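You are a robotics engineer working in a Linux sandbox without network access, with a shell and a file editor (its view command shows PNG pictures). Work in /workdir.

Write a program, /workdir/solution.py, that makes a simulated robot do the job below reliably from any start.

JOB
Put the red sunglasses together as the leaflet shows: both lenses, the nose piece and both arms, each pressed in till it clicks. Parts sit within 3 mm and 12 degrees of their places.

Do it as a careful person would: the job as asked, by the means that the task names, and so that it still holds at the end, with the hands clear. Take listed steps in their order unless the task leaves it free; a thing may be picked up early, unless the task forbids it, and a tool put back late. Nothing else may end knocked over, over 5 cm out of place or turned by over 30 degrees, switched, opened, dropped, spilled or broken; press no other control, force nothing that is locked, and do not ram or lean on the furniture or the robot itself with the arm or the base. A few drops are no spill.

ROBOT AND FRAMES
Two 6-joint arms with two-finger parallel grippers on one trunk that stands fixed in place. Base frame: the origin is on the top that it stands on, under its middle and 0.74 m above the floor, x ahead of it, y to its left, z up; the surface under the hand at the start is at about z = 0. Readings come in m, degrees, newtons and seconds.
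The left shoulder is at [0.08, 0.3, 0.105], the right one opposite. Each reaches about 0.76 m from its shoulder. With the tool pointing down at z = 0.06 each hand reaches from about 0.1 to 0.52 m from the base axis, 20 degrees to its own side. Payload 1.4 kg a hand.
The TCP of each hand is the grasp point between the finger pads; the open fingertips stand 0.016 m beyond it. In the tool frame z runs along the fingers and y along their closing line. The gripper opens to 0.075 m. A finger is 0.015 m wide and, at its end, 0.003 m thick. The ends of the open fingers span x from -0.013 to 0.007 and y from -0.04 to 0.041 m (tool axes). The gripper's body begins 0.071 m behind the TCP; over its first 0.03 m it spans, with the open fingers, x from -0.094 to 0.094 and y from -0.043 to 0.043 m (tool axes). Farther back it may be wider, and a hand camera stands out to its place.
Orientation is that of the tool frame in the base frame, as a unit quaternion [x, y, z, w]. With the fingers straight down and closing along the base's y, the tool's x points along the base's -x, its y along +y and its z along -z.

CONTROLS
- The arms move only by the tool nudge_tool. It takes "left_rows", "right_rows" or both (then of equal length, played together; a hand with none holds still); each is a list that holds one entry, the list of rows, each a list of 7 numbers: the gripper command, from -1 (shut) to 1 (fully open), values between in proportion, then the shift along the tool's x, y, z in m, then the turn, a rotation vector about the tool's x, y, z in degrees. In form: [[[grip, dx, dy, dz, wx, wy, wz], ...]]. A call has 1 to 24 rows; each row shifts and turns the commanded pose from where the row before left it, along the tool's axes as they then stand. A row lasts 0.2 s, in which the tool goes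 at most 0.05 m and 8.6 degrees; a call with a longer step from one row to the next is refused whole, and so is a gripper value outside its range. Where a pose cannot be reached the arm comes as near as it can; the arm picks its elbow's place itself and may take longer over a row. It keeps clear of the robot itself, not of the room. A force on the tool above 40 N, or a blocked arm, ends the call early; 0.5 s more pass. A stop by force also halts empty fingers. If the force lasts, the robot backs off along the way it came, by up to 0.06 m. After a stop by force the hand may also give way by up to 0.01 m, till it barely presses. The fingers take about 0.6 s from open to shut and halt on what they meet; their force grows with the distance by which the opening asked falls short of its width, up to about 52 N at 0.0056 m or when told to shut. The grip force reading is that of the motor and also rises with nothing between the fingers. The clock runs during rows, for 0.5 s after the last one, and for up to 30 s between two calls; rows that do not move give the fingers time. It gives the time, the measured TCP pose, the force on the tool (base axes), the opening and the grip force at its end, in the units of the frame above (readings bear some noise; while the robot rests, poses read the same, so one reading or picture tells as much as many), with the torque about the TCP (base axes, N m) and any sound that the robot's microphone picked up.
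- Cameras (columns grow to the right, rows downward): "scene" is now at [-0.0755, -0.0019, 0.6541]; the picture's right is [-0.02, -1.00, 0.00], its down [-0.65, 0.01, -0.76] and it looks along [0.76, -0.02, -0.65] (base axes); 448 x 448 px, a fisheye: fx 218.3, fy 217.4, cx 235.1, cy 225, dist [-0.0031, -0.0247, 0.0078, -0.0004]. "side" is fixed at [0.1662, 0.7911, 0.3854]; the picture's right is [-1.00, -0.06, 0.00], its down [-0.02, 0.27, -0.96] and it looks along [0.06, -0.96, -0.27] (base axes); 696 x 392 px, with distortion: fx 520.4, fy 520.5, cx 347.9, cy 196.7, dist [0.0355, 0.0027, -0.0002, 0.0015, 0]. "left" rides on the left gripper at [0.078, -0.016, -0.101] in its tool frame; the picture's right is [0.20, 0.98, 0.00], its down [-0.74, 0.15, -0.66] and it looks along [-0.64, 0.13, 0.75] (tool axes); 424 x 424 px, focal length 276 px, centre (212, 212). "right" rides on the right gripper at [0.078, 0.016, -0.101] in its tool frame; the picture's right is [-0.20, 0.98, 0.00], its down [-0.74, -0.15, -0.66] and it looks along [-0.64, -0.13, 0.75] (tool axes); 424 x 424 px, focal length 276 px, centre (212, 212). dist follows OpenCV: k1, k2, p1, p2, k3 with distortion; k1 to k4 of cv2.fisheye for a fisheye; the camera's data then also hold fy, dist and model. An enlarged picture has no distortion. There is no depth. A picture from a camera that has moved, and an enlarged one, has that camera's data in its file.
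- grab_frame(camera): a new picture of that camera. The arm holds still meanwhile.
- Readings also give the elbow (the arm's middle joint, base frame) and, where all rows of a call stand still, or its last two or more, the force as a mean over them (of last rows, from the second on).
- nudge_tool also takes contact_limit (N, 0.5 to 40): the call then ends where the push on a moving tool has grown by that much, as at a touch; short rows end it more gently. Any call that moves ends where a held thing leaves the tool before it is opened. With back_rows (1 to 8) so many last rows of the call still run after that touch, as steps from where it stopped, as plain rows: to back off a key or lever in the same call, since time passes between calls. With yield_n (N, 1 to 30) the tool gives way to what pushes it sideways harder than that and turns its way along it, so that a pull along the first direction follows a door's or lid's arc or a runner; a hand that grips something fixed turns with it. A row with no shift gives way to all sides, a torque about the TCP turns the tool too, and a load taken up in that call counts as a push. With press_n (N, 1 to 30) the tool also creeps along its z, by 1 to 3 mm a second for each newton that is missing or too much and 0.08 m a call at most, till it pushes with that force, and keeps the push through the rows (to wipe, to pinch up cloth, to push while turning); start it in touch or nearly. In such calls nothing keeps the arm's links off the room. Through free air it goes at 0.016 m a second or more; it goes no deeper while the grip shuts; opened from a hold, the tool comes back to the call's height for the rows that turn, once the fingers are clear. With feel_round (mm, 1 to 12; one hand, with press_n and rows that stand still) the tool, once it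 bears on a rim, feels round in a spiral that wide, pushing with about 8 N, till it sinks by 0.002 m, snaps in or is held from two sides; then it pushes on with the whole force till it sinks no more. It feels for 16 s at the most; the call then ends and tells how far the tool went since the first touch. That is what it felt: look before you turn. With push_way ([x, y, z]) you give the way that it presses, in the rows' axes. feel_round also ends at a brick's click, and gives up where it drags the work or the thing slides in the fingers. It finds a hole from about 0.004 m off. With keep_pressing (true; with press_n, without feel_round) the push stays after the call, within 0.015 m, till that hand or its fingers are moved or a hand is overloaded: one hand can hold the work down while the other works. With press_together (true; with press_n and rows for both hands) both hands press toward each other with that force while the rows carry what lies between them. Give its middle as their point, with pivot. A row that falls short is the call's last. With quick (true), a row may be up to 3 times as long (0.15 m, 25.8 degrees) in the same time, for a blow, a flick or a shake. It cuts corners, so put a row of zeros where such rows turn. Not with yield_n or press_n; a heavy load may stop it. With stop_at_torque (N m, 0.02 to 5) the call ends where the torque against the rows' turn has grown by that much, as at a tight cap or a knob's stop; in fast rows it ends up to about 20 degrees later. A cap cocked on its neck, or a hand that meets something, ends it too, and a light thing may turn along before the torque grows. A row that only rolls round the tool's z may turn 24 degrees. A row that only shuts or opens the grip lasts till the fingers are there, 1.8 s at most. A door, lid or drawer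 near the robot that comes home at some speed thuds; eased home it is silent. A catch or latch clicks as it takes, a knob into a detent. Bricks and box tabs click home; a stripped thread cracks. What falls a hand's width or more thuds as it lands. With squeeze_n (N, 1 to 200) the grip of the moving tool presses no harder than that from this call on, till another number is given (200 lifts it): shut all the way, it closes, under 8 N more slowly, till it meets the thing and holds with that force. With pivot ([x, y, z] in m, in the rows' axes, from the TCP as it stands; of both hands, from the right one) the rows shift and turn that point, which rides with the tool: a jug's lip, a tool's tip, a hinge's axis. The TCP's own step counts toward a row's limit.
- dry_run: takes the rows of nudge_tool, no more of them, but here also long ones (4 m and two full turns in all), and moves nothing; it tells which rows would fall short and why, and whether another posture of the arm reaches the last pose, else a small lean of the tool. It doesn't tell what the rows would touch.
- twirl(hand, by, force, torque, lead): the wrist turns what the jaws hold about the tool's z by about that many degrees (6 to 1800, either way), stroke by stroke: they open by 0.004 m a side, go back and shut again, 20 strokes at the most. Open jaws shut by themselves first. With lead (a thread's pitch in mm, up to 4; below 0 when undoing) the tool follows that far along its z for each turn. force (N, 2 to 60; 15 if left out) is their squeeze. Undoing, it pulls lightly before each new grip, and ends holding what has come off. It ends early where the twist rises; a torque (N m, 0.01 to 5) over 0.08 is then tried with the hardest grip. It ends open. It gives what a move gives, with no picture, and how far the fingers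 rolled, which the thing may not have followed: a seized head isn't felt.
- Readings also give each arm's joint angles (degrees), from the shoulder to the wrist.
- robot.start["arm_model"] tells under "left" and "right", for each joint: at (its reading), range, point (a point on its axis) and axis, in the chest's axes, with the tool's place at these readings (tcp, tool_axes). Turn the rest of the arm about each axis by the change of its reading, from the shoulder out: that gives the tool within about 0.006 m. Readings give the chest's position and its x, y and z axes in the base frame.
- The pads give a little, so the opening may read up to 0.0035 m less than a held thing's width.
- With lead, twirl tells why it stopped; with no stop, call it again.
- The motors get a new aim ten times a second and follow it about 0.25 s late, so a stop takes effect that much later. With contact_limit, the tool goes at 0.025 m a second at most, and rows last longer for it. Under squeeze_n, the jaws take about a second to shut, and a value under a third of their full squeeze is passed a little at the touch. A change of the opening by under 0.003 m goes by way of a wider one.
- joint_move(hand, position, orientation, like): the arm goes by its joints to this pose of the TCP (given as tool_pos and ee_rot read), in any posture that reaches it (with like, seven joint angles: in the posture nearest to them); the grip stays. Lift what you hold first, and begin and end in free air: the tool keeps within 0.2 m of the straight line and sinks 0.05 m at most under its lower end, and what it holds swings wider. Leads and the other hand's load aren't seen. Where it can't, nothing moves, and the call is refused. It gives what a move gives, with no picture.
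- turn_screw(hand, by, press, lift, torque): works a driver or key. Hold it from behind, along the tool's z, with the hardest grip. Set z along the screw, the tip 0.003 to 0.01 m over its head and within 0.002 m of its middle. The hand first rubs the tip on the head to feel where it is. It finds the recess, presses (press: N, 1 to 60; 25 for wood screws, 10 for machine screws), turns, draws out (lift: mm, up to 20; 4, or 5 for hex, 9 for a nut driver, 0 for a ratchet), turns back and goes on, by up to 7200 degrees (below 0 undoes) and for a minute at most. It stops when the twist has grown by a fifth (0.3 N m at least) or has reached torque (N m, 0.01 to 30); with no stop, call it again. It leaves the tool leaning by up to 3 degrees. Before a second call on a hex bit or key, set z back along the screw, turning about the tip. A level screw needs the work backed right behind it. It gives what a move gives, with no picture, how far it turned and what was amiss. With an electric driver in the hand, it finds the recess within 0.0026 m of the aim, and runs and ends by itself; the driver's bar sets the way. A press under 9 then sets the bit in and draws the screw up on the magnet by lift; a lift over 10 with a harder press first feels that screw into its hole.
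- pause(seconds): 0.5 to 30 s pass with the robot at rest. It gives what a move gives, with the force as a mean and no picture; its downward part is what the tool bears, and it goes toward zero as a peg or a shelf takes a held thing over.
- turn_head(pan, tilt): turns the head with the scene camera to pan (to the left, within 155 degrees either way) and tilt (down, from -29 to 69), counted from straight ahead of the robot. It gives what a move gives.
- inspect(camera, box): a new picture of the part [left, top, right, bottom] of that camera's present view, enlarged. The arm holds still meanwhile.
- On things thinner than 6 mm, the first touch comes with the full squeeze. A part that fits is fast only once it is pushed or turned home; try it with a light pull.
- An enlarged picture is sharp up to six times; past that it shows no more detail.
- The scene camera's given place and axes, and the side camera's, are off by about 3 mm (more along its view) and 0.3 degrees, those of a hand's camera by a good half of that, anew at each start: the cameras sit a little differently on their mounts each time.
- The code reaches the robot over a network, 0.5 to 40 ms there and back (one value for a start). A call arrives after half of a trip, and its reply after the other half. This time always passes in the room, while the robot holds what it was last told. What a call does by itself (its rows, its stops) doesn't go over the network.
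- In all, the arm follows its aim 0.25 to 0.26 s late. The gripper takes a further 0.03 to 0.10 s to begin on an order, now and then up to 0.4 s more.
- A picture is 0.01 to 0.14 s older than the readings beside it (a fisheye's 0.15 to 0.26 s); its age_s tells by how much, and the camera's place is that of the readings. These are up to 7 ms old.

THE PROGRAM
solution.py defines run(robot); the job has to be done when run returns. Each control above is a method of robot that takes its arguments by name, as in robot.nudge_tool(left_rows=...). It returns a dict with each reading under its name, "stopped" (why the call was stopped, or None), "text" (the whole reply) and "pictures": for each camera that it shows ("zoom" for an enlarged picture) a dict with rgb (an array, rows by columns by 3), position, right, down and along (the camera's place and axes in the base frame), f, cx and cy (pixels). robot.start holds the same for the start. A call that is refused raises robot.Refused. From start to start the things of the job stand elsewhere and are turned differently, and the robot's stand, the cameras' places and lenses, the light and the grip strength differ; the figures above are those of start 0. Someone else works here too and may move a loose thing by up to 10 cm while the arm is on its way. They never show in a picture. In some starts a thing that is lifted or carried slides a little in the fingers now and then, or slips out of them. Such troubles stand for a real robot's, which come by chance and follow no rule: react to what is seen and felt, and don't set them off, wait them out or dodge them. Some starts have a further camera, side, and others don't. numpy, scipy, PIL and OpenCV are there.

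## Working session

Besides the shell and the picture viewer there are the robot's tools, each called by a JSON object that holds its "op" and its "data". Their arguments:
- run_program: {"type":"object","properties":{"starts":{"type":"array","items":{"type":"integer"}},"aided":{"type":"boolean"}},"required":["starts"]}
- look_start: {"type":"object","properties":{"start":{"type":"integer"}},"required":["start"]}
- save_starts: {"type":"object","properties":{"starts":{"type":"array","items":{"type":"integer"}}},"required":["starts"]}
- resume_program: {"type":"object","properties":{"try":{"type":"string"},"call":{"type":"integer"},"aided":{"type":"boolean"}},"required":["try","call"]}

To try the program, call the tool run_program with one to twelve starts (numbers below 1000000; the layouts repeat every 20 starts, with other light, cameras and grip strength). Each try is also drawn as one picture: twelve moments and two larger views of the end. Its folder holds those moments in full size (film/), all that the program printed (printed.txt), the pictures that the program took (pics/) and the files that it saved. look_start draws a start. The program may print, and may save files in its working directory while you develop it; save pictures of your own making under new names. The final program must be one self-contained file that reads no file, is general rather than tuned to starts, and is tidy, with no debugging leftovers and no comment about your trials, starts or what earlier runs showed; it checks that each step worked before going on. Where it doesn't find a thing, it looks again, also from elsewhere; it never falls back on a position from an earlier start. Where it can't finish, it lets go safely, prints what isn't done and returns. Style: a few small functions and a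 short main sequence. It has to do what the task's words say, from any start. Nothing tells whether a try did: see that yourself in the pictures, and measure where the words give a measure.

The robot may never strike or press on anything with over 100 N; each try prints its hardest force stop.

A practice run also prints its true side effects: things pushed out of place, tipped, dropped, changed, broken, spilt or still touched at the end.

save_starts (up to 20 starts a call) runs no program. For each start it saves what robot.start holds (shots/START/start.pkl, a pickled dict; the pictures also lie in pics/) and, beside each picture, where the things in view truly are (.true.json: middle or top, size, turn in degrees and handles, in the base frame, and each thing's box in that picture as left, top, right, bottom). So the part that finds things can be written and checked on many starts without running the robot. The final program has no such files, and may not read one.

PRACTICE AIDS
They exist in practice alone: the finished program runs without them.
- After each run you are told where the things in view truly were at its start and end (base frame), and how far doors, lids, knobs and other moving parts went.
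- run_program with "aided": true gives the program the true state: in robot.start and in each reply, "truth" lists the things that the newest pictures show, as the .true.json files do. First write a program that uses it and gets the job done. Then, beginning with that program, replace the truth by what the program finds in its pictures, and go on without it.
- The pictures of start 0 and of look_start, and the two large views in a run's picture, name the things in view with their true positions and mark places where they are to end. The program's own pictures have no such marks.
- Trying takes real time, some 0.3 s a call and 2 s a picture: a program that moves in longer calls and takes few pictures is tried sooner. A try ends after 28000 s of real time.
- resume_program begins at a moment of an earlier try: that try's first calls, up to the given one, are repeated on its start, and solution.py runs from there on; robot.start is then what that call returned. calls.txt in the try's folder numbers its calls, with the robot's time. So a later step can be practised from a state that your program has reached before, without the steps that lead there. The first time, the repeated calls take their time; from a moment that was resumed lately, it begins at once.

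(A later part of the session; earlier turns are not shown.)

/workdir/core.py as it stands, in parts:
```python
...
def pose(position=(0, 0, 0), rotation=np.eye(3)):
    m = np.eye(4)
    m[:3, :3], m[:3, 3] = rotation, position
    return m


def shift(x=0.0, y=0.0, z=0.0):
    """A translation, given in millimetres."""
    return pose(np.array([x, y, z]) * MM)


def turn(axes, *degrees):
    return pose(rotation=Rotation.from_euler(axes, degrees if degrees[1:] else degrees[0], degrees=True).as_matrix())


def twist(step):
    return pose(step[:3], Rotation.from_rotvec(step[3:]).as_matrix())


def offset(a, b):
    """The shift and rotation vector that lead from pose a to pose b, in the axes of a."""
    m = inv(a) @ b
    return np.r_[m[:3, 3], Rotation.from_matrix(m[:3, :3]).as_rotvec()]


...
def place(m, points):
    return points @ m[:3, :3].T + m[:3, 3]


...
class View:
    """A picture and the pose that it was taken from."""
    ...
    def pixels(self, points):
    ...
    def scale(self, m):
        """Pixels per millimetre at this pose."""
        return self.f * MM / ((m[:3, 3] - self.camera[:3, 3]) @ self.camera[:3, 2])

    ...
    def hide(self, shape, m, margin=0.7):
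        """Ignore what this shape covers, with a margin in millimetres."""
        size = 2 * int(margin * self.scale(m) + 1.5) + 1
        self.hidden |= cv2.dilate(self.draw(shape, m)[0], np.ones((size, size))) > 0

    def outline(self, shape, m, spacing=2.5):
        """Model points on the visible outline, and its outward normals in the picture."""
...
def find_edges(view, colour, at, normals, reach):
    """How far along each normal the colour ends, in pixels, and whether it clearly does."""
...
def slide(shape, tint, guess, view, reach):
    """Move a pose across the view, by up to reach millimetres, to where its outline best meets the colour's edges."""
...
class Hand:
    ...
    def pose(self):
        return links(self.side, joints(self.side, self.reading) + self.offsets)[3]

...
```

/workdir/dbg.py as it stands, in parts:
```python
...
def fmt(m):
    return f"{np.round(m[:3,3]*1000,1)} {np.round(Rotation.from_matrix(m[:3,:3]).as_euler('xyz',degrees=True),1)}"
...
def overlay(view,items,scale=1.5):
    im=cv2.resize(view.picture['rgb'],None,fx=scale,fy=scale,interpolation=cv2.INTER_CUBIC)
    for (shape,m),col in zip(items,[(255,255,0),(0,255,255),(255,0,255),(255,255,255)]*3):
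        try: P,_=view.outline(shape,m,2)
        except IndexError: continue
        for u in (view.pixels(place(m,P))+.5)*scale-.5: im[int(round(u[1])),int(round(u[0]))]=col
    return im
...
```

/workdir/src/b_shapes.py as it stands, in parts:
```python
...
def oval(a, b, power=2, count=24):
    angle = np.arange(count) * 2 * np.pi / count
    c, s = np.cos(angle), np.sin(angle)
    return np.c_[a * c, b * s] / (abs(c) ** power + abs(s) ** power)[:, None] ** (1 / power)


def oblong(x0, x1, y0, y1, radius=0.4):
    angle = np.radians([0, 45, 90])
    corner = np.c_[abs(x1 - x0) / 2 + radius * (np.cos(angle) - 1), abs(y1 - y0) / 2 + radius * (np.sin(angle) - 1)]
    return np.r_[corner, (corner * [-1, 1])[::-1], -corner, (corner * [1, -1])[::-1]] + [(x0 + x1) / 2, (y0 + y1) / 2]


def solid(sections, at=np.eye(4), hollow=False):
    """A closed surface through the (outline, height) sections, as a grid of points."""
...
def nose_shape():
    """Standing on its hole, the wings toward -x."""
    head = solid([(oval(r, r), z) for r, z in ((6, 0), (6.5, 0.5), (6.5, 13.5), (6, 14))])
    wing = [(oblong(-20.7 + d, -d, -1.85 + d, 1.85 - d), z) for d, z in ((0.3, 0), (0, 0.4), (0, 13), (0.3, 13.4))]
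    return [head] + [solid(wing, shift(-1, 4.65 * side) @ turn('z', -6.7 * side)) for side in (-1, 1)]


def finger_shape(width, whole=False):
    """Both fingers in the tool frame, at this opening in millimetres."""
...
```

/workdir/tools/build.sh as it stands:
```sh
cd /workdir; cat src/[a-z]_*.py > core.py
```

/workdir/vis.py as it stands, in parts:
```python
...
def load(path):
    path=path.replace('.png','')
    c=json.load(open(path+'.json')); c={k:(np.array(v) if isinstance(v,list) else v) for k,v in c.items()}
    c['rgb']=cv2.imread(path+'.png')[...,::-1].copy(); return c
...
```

View /workdir/view/a.png

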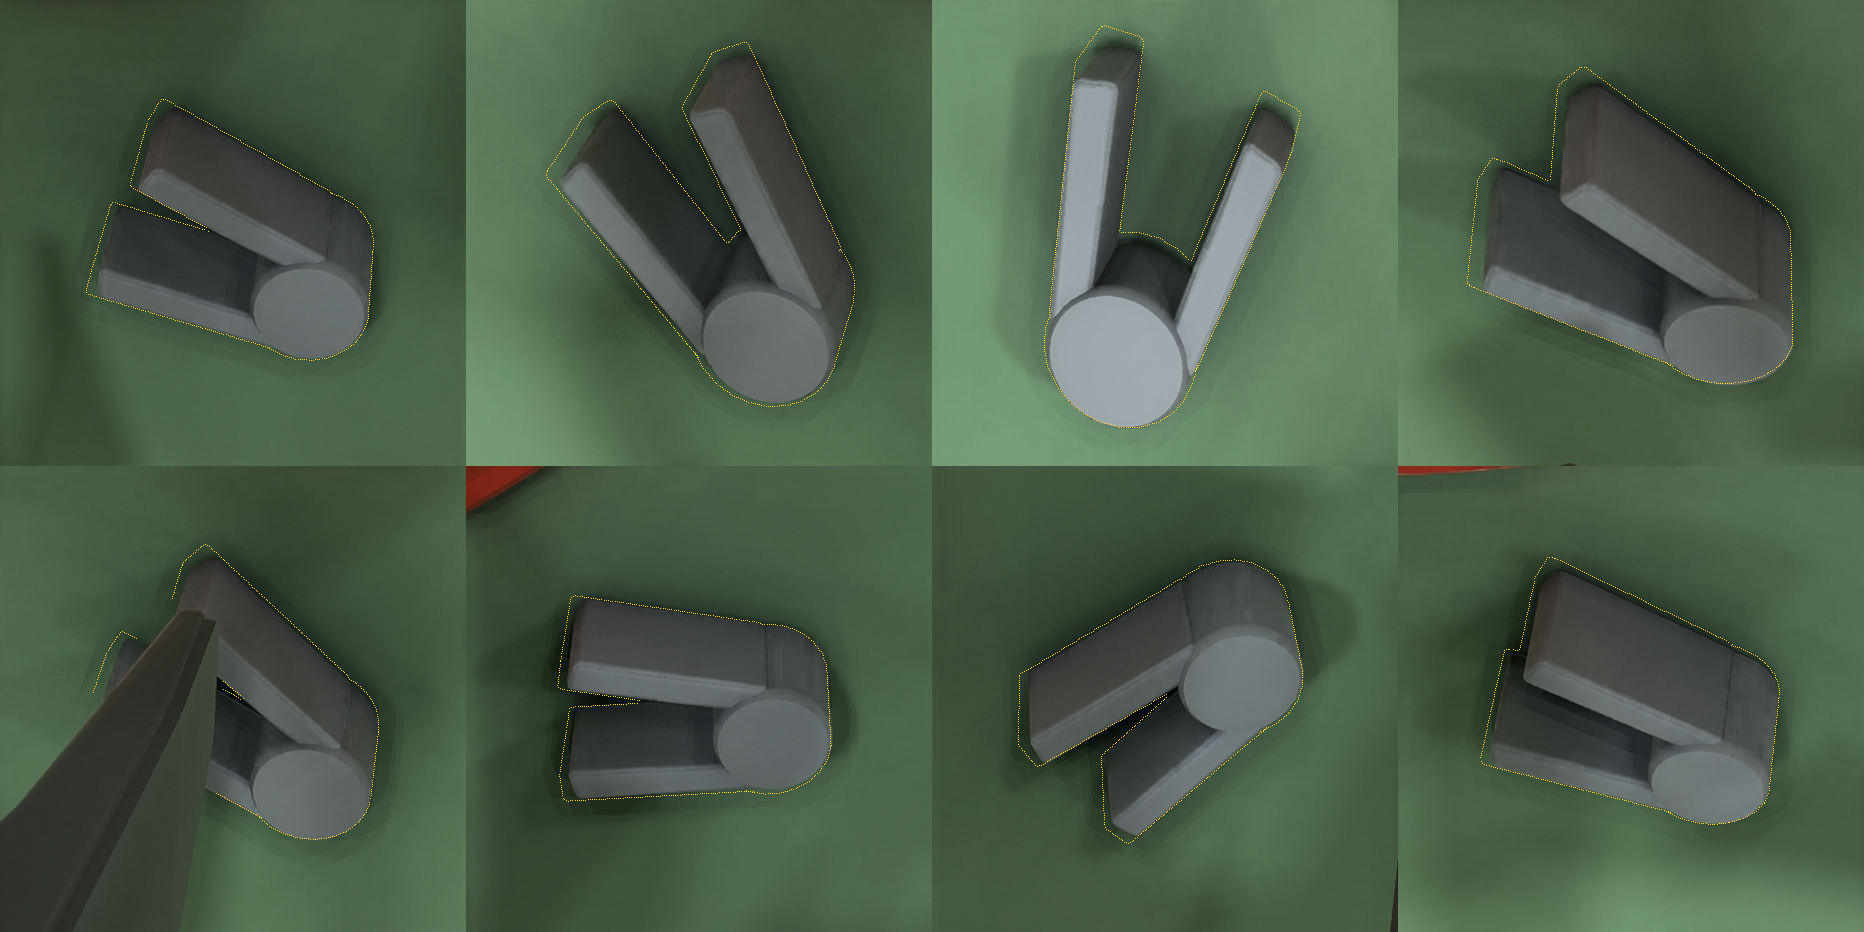

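```bash
cd /workdir && cat > tools/shapefit.py <<'E'
import sys; sys.path.insert(0,'/workdir')
from exp import *
from scipy.optimize import least_squares
from scipy.spatial import cKDTree
def measure(v,shape,tint,m,reach):
    P,n=v.outline(shape,m); at=v.pixels(place(m,P)); d,ok=find_edges(v,tint(v.rgb),at,n,max(2.5,reach*v.scale(m)))
    return (at+d[:,None]*n)[ok],n[ok]
def gaps(v,shape,m,E,En):
    hid=v.hidden; v.hidden=np.zeros_like(hid); P,n=v.outline(shape,m,1.0); v.hidden=hid; at=v.pixels(place(m,P))
    k=cKDTree(np.c_[at,n*6]).query(np.c_[E,En*6])[1]
    return P[k],n[k]
def shapefit(make,p,keys,V,tint,M,doubt,slack=(.3,.3,.6),reaches=(2,1.2,.8,.5,.4,.4),group=None,starts=None,keepf=None):
    """M: list of object poses, group[i]: which pose view i shows."""
    group=group or [0]*len(V); M0=list(M); M=list(M); S=np.zeros((len(V),3)); p=dict(p); p0=dict(p)
    def at(i,M,S): return pose(V[i].camera[:3,:3]@S[i]*MM)@M[group[i]]
    for it,reach in enumerate(reaches):
        shape=make(p); D=[]; base=np.concatenate([g.reshape(-1,3) for g in shape])
        for i,v in enumerate(V):
            m=at(i,M,S); E,En=measure(v,shape,tint,starts[i] if starts and it==0 else m,reach); P,n=gaps(v,shape,m,E,En)
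            if keepf: k=keepf(P,i); E,P,n=E[k],P[k],n[k]
            # barycentric place on the nearest grid edge
            A=[];B=[];o=0
            for g in shape:
                idx=np.arange(g.shape[0]*g.shape[1]).reshape(g.shape[:2])+o; o+=idx.size
                A+=[idx.ravel(),idx[:-1].ravel()]; B+=[np.roll(idx,-1,1).ravel(),idx[1:].ravel()]
            A=np.concatenate(A);B=np.concatenate(B); d=base[B]-base[A]
            t=np.clip(((P[:,None]-base[A])*d).sum(2)/((d*d).sum(1)+1e-14),0,1); k=norm(base[A]+t[...,None]*d-P[:,None],axis=2).argmin(1)
            D.append((A[k],B[k],t[np.arange(len(P)),k][:,None],n,E))
        def unpack(x):
            q=dict(p); q.update({k:p[k]+v for k,v in zip(keys,x)}); y=x[len(keys):]
            return q,[m@twist(y[6*j:6*j+6]*([MM]*3+[np.pi/180]*3)) for j,m in enumerate(M)],S+y[6*len(M):].reshape(-1,3)
        def res(x):
            q,MM_,SS=unpack(x); G=np.concatenate([g.reshape(-1,3) for g in make(q)]); r=[]
            for i,(a,b,t,n,E) in enumerate(D):
                m=at(i,MM_,SS); e=((V[i].pixels(place(m,G[a]*(1-t)+G[b]*t))-E)*n).sum(1)/V[i].scale(m); c=reach/4
                r.append(np.sign(e)*c*np.sqrt(np.log1p((e/c)**2))/0.3)
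            r+=[(SS/slack).ravel()]+[offset(a,b)/([MM]*3+[np.pi/180]*3)/doubt for a,b in zip(M0,MM_)]+[np.array([(q[k]-p0[k])/5 for k in keys])]
            return np.concatenate(r)
        o=least_squares(res,np.zeros(len(keys)+6*len(M)+3*len(V)),max_nfev=10,diff_step=None,x_scale=1.0); p,M,S=unpack(o.x)
    print('resid',np.percentile(abs(o.fun)*.3,[50,80,95]),{k:round(float(v),2) for k,v in p.items()}); print([fmt(m) for m in M]); print(S.T)
    return p,M,[at(i,M,S) for i in range(len(V))]
def sheet(ims,cols,out='view/a.png'):
    h=max(i.shape[0] for i in ims); w=max(i.shape[1] for i in ims); ims=[np.pad(i,((0,h-i.shape[0]),(0,w-i.shape[1]),(0,0))) for i in ims]
    ims+=[np.zeros_like(ims[0])]*(-len(ims)%cols)
    cv2.imwrite(out,np.vstack([np.hstack(ims[i:i+cols]) for i in range(0,len(ims),cols)])[...,::-1])
E
cat > /tmp/a.py <<'E'
import sys; sys.path.insert(0,'/workdir/tools')
from shapefit import *
log=pickle.load(open('runs/011_start15/log.pkl','rb')); F=log['F']
N=shift(329,-11,8)@turn('z',55)@shift(7.6)
V=[]
for p,c,hp,w,s in log['nose']:
    v=View(p,c); v.hide(finger_shape(w,True),hp); V.append(v)
def make(p):
    r,h,c=p['r'],p['h'],p['c']
    head = solid([(oval(r_, r_), z) for r_, z in ((r-c, 0), (r, c), (r, h-c), (r-c, h))])
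    wing = [(oblong(-p['l'] + d, -d, -p['t'] + d, p['t'] - d), z) for d, z in ((0.3, p['z0']), (0, p['z0']+0.4), (0, p['z1']-.4), (0.3, p['z1']))]
    return [head] + [solid(wing, shift(p['x'], p['y'] * side) @ turn('z', -p['a'] * side)) for side in (-1, 1)]
p=dict(r=6.3,h=13.7,c=.5,l=20,t=1.8,z0=0,z1=13,x=-1,y=4.5,a=6.7)
st=[fit(make(p),greyness,N,[v],[5,5,5,3,3,3],start=slide(make(p),greyness,N,v,3))[0] for v in V]
p,M,Ms=shapefit(make,p,['r','h','c','l','t','z0','z1','y','a'],V,greyness,[N],[2,2,.3,.2,.2,2],starts=st)
sheet([overlay(v,[(make(p),m)],1.1) for v,m in zip(V,Ms)],4)
E
python /tmp/a.py
```

```text
resid [0.03 0.07 0.13] {'r': 6.17, 'h': 14.15, 'c': 0.84, 'l': 20.12, 't': 1.8, 'z0': 0.57, 'z1': 13.07, 'x': -1.0, 'y': 4.64, 'a': 6.74}
['[332.7  -4.9   7.8] [-0.2 -0.2 55.4]']
[[-0.02 -0.09 -0.23  0.09 -0.08  0.07  0.16 -0.06]
 [-0.03 -0.4  -0.12  0.11  0.13 -0.16 -0.11  0.02]
 [-0.24  0.54  0.3  -0.15 -0.16 -0.52 -0.16 -0.49]]
```

View /workdir/view/a.png

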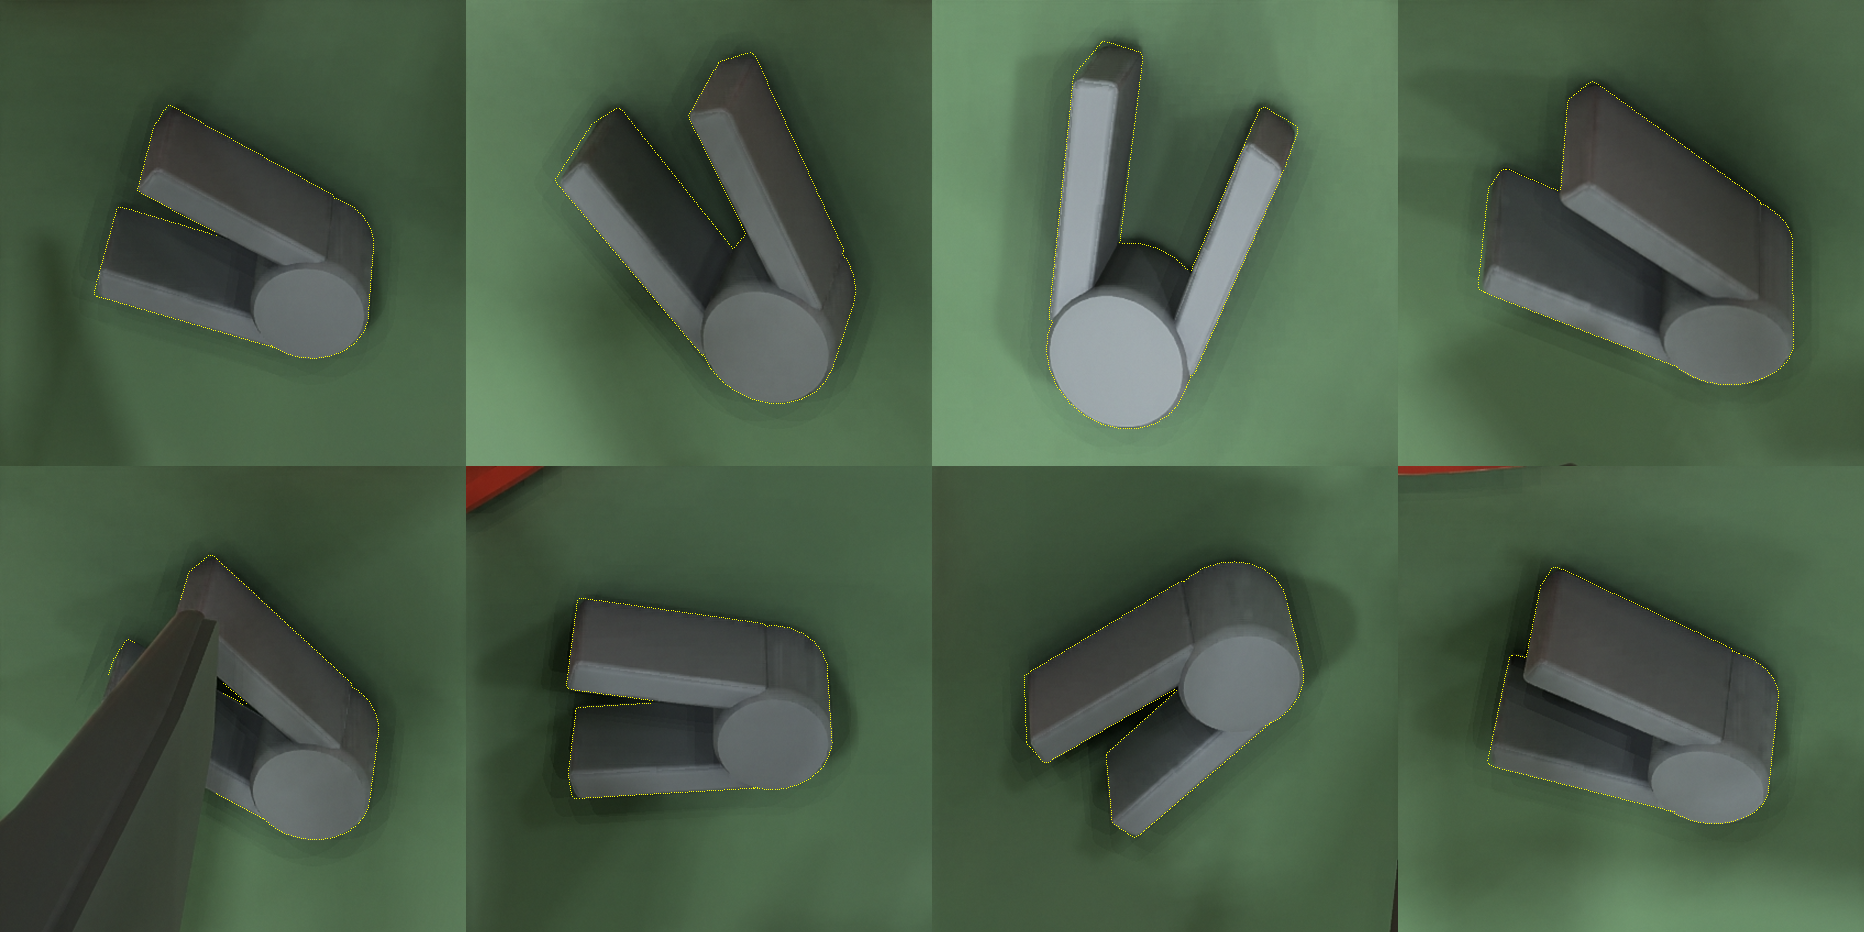

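```bash
cd /workdir && python - <<'E'
import re
s=open('src/b_shapes.py').read()
s=s.replace("((6, 0), (6.5, 0.5), (6.5, 13.5), (6, 14))","((5.35, 0), (6.17, 0.7), (6.17, 13.15), (5.35, 14))")
s=s.replace("oblong(-20.7 + d, -d, -1.85 + d, 1.85 - d), z) for d, z in ((0.3, 0), (0, 0.4), (0, 13), (0.3, 13.4))","oblong(-20.1 + d, -d, -1.8 + d, 1.8 - d), z) for d, z in ((0.3, 0.4), (0, 0.8), (0, 12.5), (0.3, 12.9))")
open('src/b_shapes.py','w').write(s)
E
sh tools/build.sh
cat > /tmp/a.py <<'E'
import sys; sys.path.insert(0,'/workdir/tools')
from shapefit import *
log=pickle.load(open('runs/011_start15/log.pkl','rb')); F=log['F']
ims=[x[0]['rgb'] for x in log['arm']+log['block']]
l=pickle.load(open('runs/009_start15/log.pkl','rb'))
ims+=[p['rgb'] for p,c in l[3:]]
sheet(ims,4)
E
python /tmp/a.py
```

```text
(no output)
```

View /workdir/view/a.png

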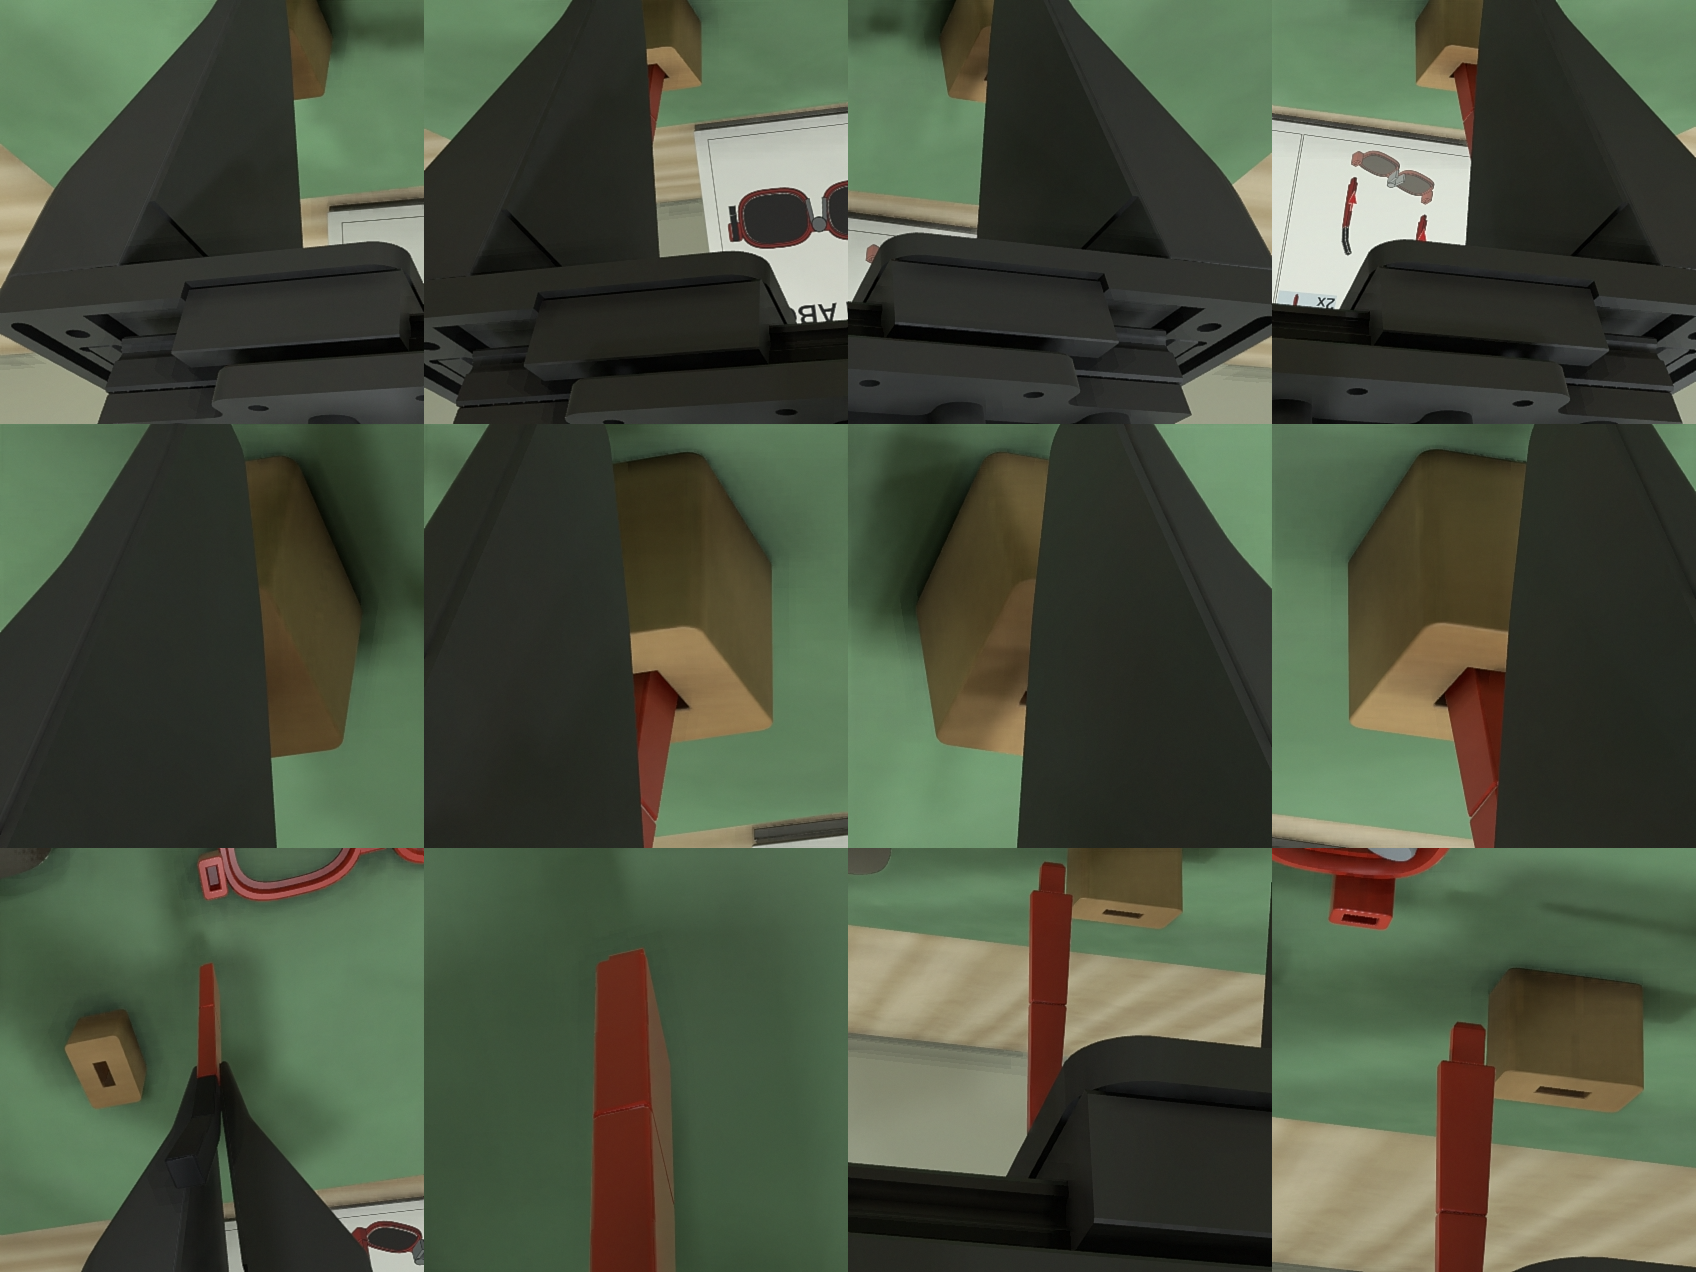

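```bash
cd /workdir && cat > /tmp/a.py <<'E'
import sys; sys.path.insert(0,'/workdir/tools')
from shapefit import *
l=pickle.load(open('runs/009_start15/log.pkl','rb')); F,X,hp=l[:3]
V=[View(p,c) for p,c in l[3:]]
for v in V[:2]: v.hide(finger_shape(4.6,True),hp,1)
V[2].hidden[200:,185:]|=V[2].rgb[200:,185:,0]<60; V[2].hidden=cv2.dilate(V[2].hidden.astype(np.uint8),np.ones((9,9)))>0; V[2].hidden[270:]=True
def make(p):
    c=p['c']
    S=[(p['a0']-c,p['b0']-p['cb'],0),(p['a0'],p['b0'],p['cz']),(p['a0'],p['b0'],p['l']),(p['a1']-.3,p['b1']-.3,p['l']+.01),(p['a1'],p['b1'],p['l']+.4),(p['a2'],p['b2'],46),(p['a3'],p['b3'],p['top'])]
    return [solid([(oblong(-a,a,-b,b,.5),z) for a,b,z in S])]
p=dict(c=1,cb=.7,cz=1.5,a0=4,b0=2,l=10,a1=7,b1=3,a2=5.5,b2=2.75,a3=4.25,b3=2.5,top=85)
X0=X@shift(-5,0,-1)
def red(rgb): return np.clip((rgb[..., 0] - rgb[..., 1]) / (rgb[..., 0] + rgb[..., 1] + 10), 0.1, 0.55) / 0.35
st=[fit(make(p),red,X0,[v],[5,5,5,3,3,3],start=slide(make(p),red,X0,v,6))[0] for v in V]
print([off(X,s) for s in st])
p,M,Ms=shapefit(make,p,list(p),V,red,[X0],[5,5,5,3,3,3],starts=st)
sheet([overlay(v,[(make(p),m)],2.1) for v,m in zip(V,Ms)],2)
print(off(hp,M[0]))
E
python /tmp/a.py
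```

```text
['[-5.06  1.05 -1.44] [ 0.7 -0.4 -0.3]', '[-3.76 -1.37 -5.98] [-0.3  0.9 -9.5]', '[-3.72 -3.59 -1.82] [ 0.7 -0.3  1.6]', '[-3.41 -7.09 -3.15] [ 1.8 -0.2  4. ]']
resid [0.05 0.09 0.15] {'c': 0.23, 'cb': -0.32, 'cz': 0.02, 'a0': 3.48, 'b0': 2.19, 'l': 9.38, 'a1': 6.44, 'b1': 2.4, 'a2': 4.94, 'b2': 2.45, 'a3': 3.87, 'b3': 2.42, 'top': 84.99}
['[312.  -57.1  43.3] [-0.2  0.6 -8. ]']
[[ 0.02 -0.15  0.13  0.25]
 [-0.09 -0.27  0.13  0.01]
 [-0.03 -0.54 -0.19 -0.04]]
[ 6.65 -0.7  85.46] [  11.7 -179.5   -0.2]
```

View /workdir/view/a.png

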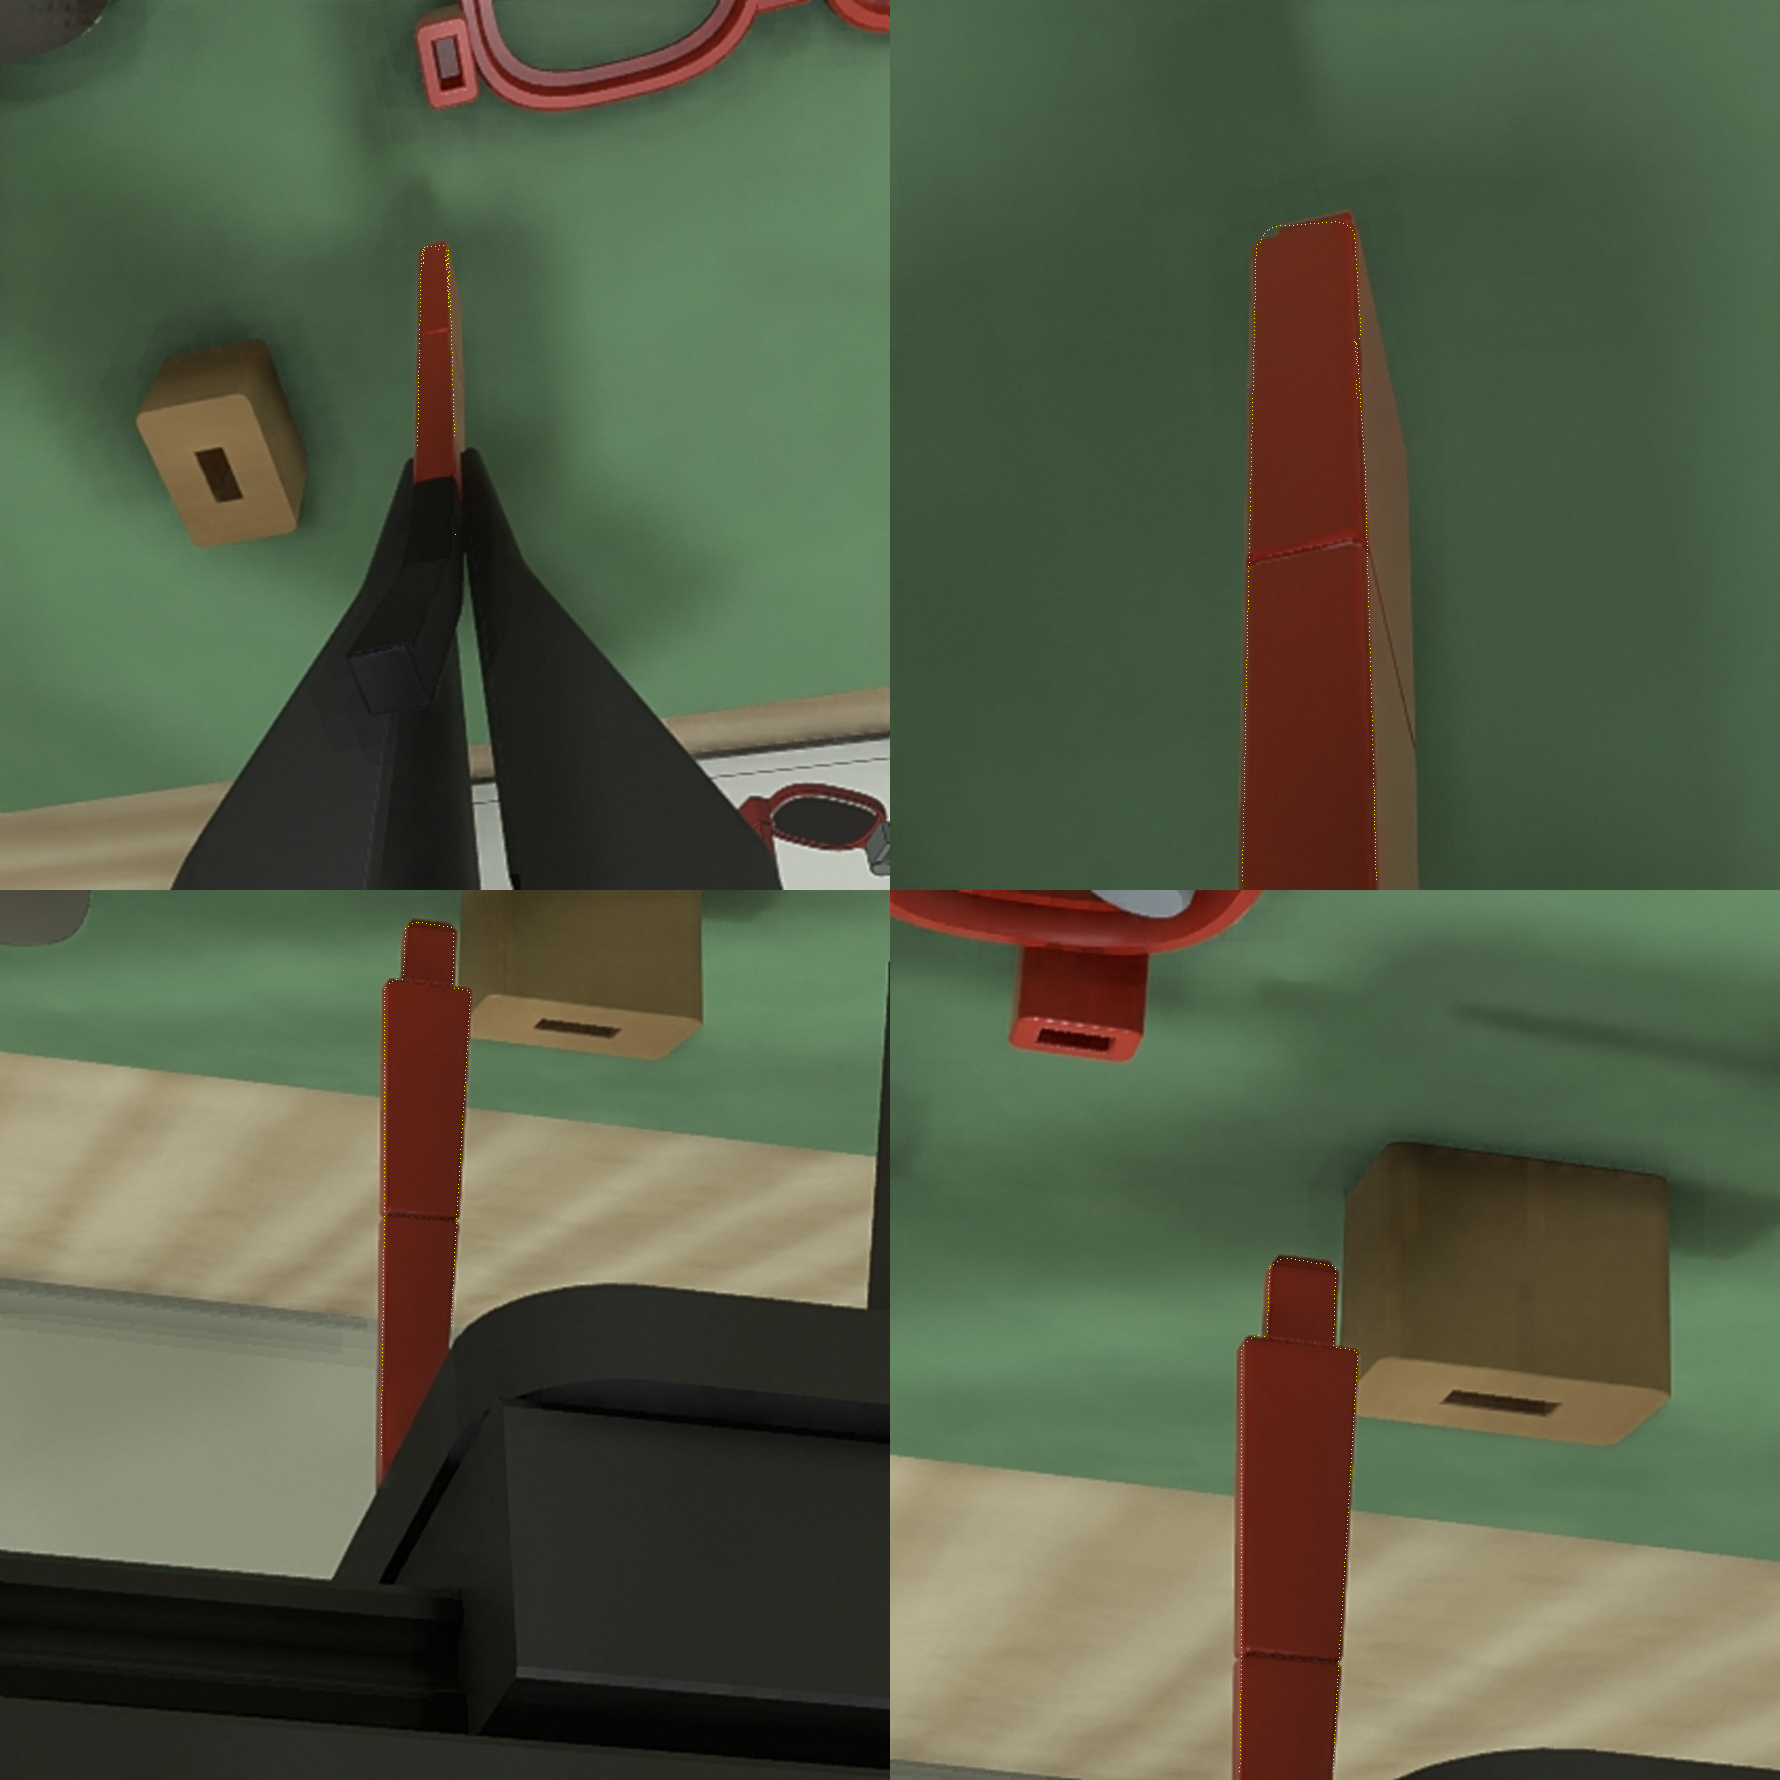

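```bash
cd /workdir && python - <<'E'
s=open('/tmp/a.py').read()
s=s.replace("def red(rgb): return np.clip((rgb[..., 0] - rgb[..., 1]) / (rgb[..., 0] + rgb[..., 1] + 10), 0.1, 0.55) / 0.35","red=redness")
s=s.replace("X0=X@shift(-5,0,-1)","X0=hp@shift(6.6,0,85.4)@DOWN").replace("[5,5,5,3,3,3]","[3,1,3,1,3,.5]")
s=s.replace("p=dict(c=1,cb=.7,cz=1.5,a0=4,b0=2,l=10,a1=7,b1=3,a2=5.5,b2=2.75,a3=4.25,b3=2.5,top=85)","p=dict(c=.4,cb=.4,cz=.5,a0=3.8,b0=2,l=9.5,a1=6.7,b1=2.7,a2=5.2,b2=2.6,a3=4.2,b3=2.5,top=85)")
s=s.replace("list(p),V","['a0','b0','l','a1','b1','a2','b2','a3','b3','top'],V").replace("2.1) for v,m in zip(V,Ms)],2)","1.1) for v,m in zip(V,Ms)],4)")
open('/tmp/a.py','w').write(s)
E
python /tmp/a.py
```

```text
['[-5.75  0.5   0.07] [-0.  -1.7 -0.2]', '[-7.21  0.86  4.17] [-0.3 -3.3  0.4]', '[-5.14  0.04 -0.71] [ 0.3 -0.1 -0.2]', '[-5.26  0.39 -0.26] [ 0.2 -0.2 -0.3]']
resid [0.04 0.1  0.15] {'c': 0.4, 'cb': 0.4, 'cz': 0.5, 'a0': 3.87, 'b0': 1.77, 'l': 10.13, 'a1': 6.67, 'b1': 2.82, 'a2': 5.16, 'b2': 2.89, 'a3': 3.84, 'b3': 2.84, 'top': 85.0}
['[311.8 -56.1  43.1] [ 0.2  0.6 -0.2]']
[[ 0.01 -0.03  0.09  0.03]
 [-0.06 -0.06  0.08 -0.04]
 [ 0.03 -0.25  0.12 -0.19]]
[ 6.87  0.32 85.72] [  -0.5 -179.9    0.2]
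```

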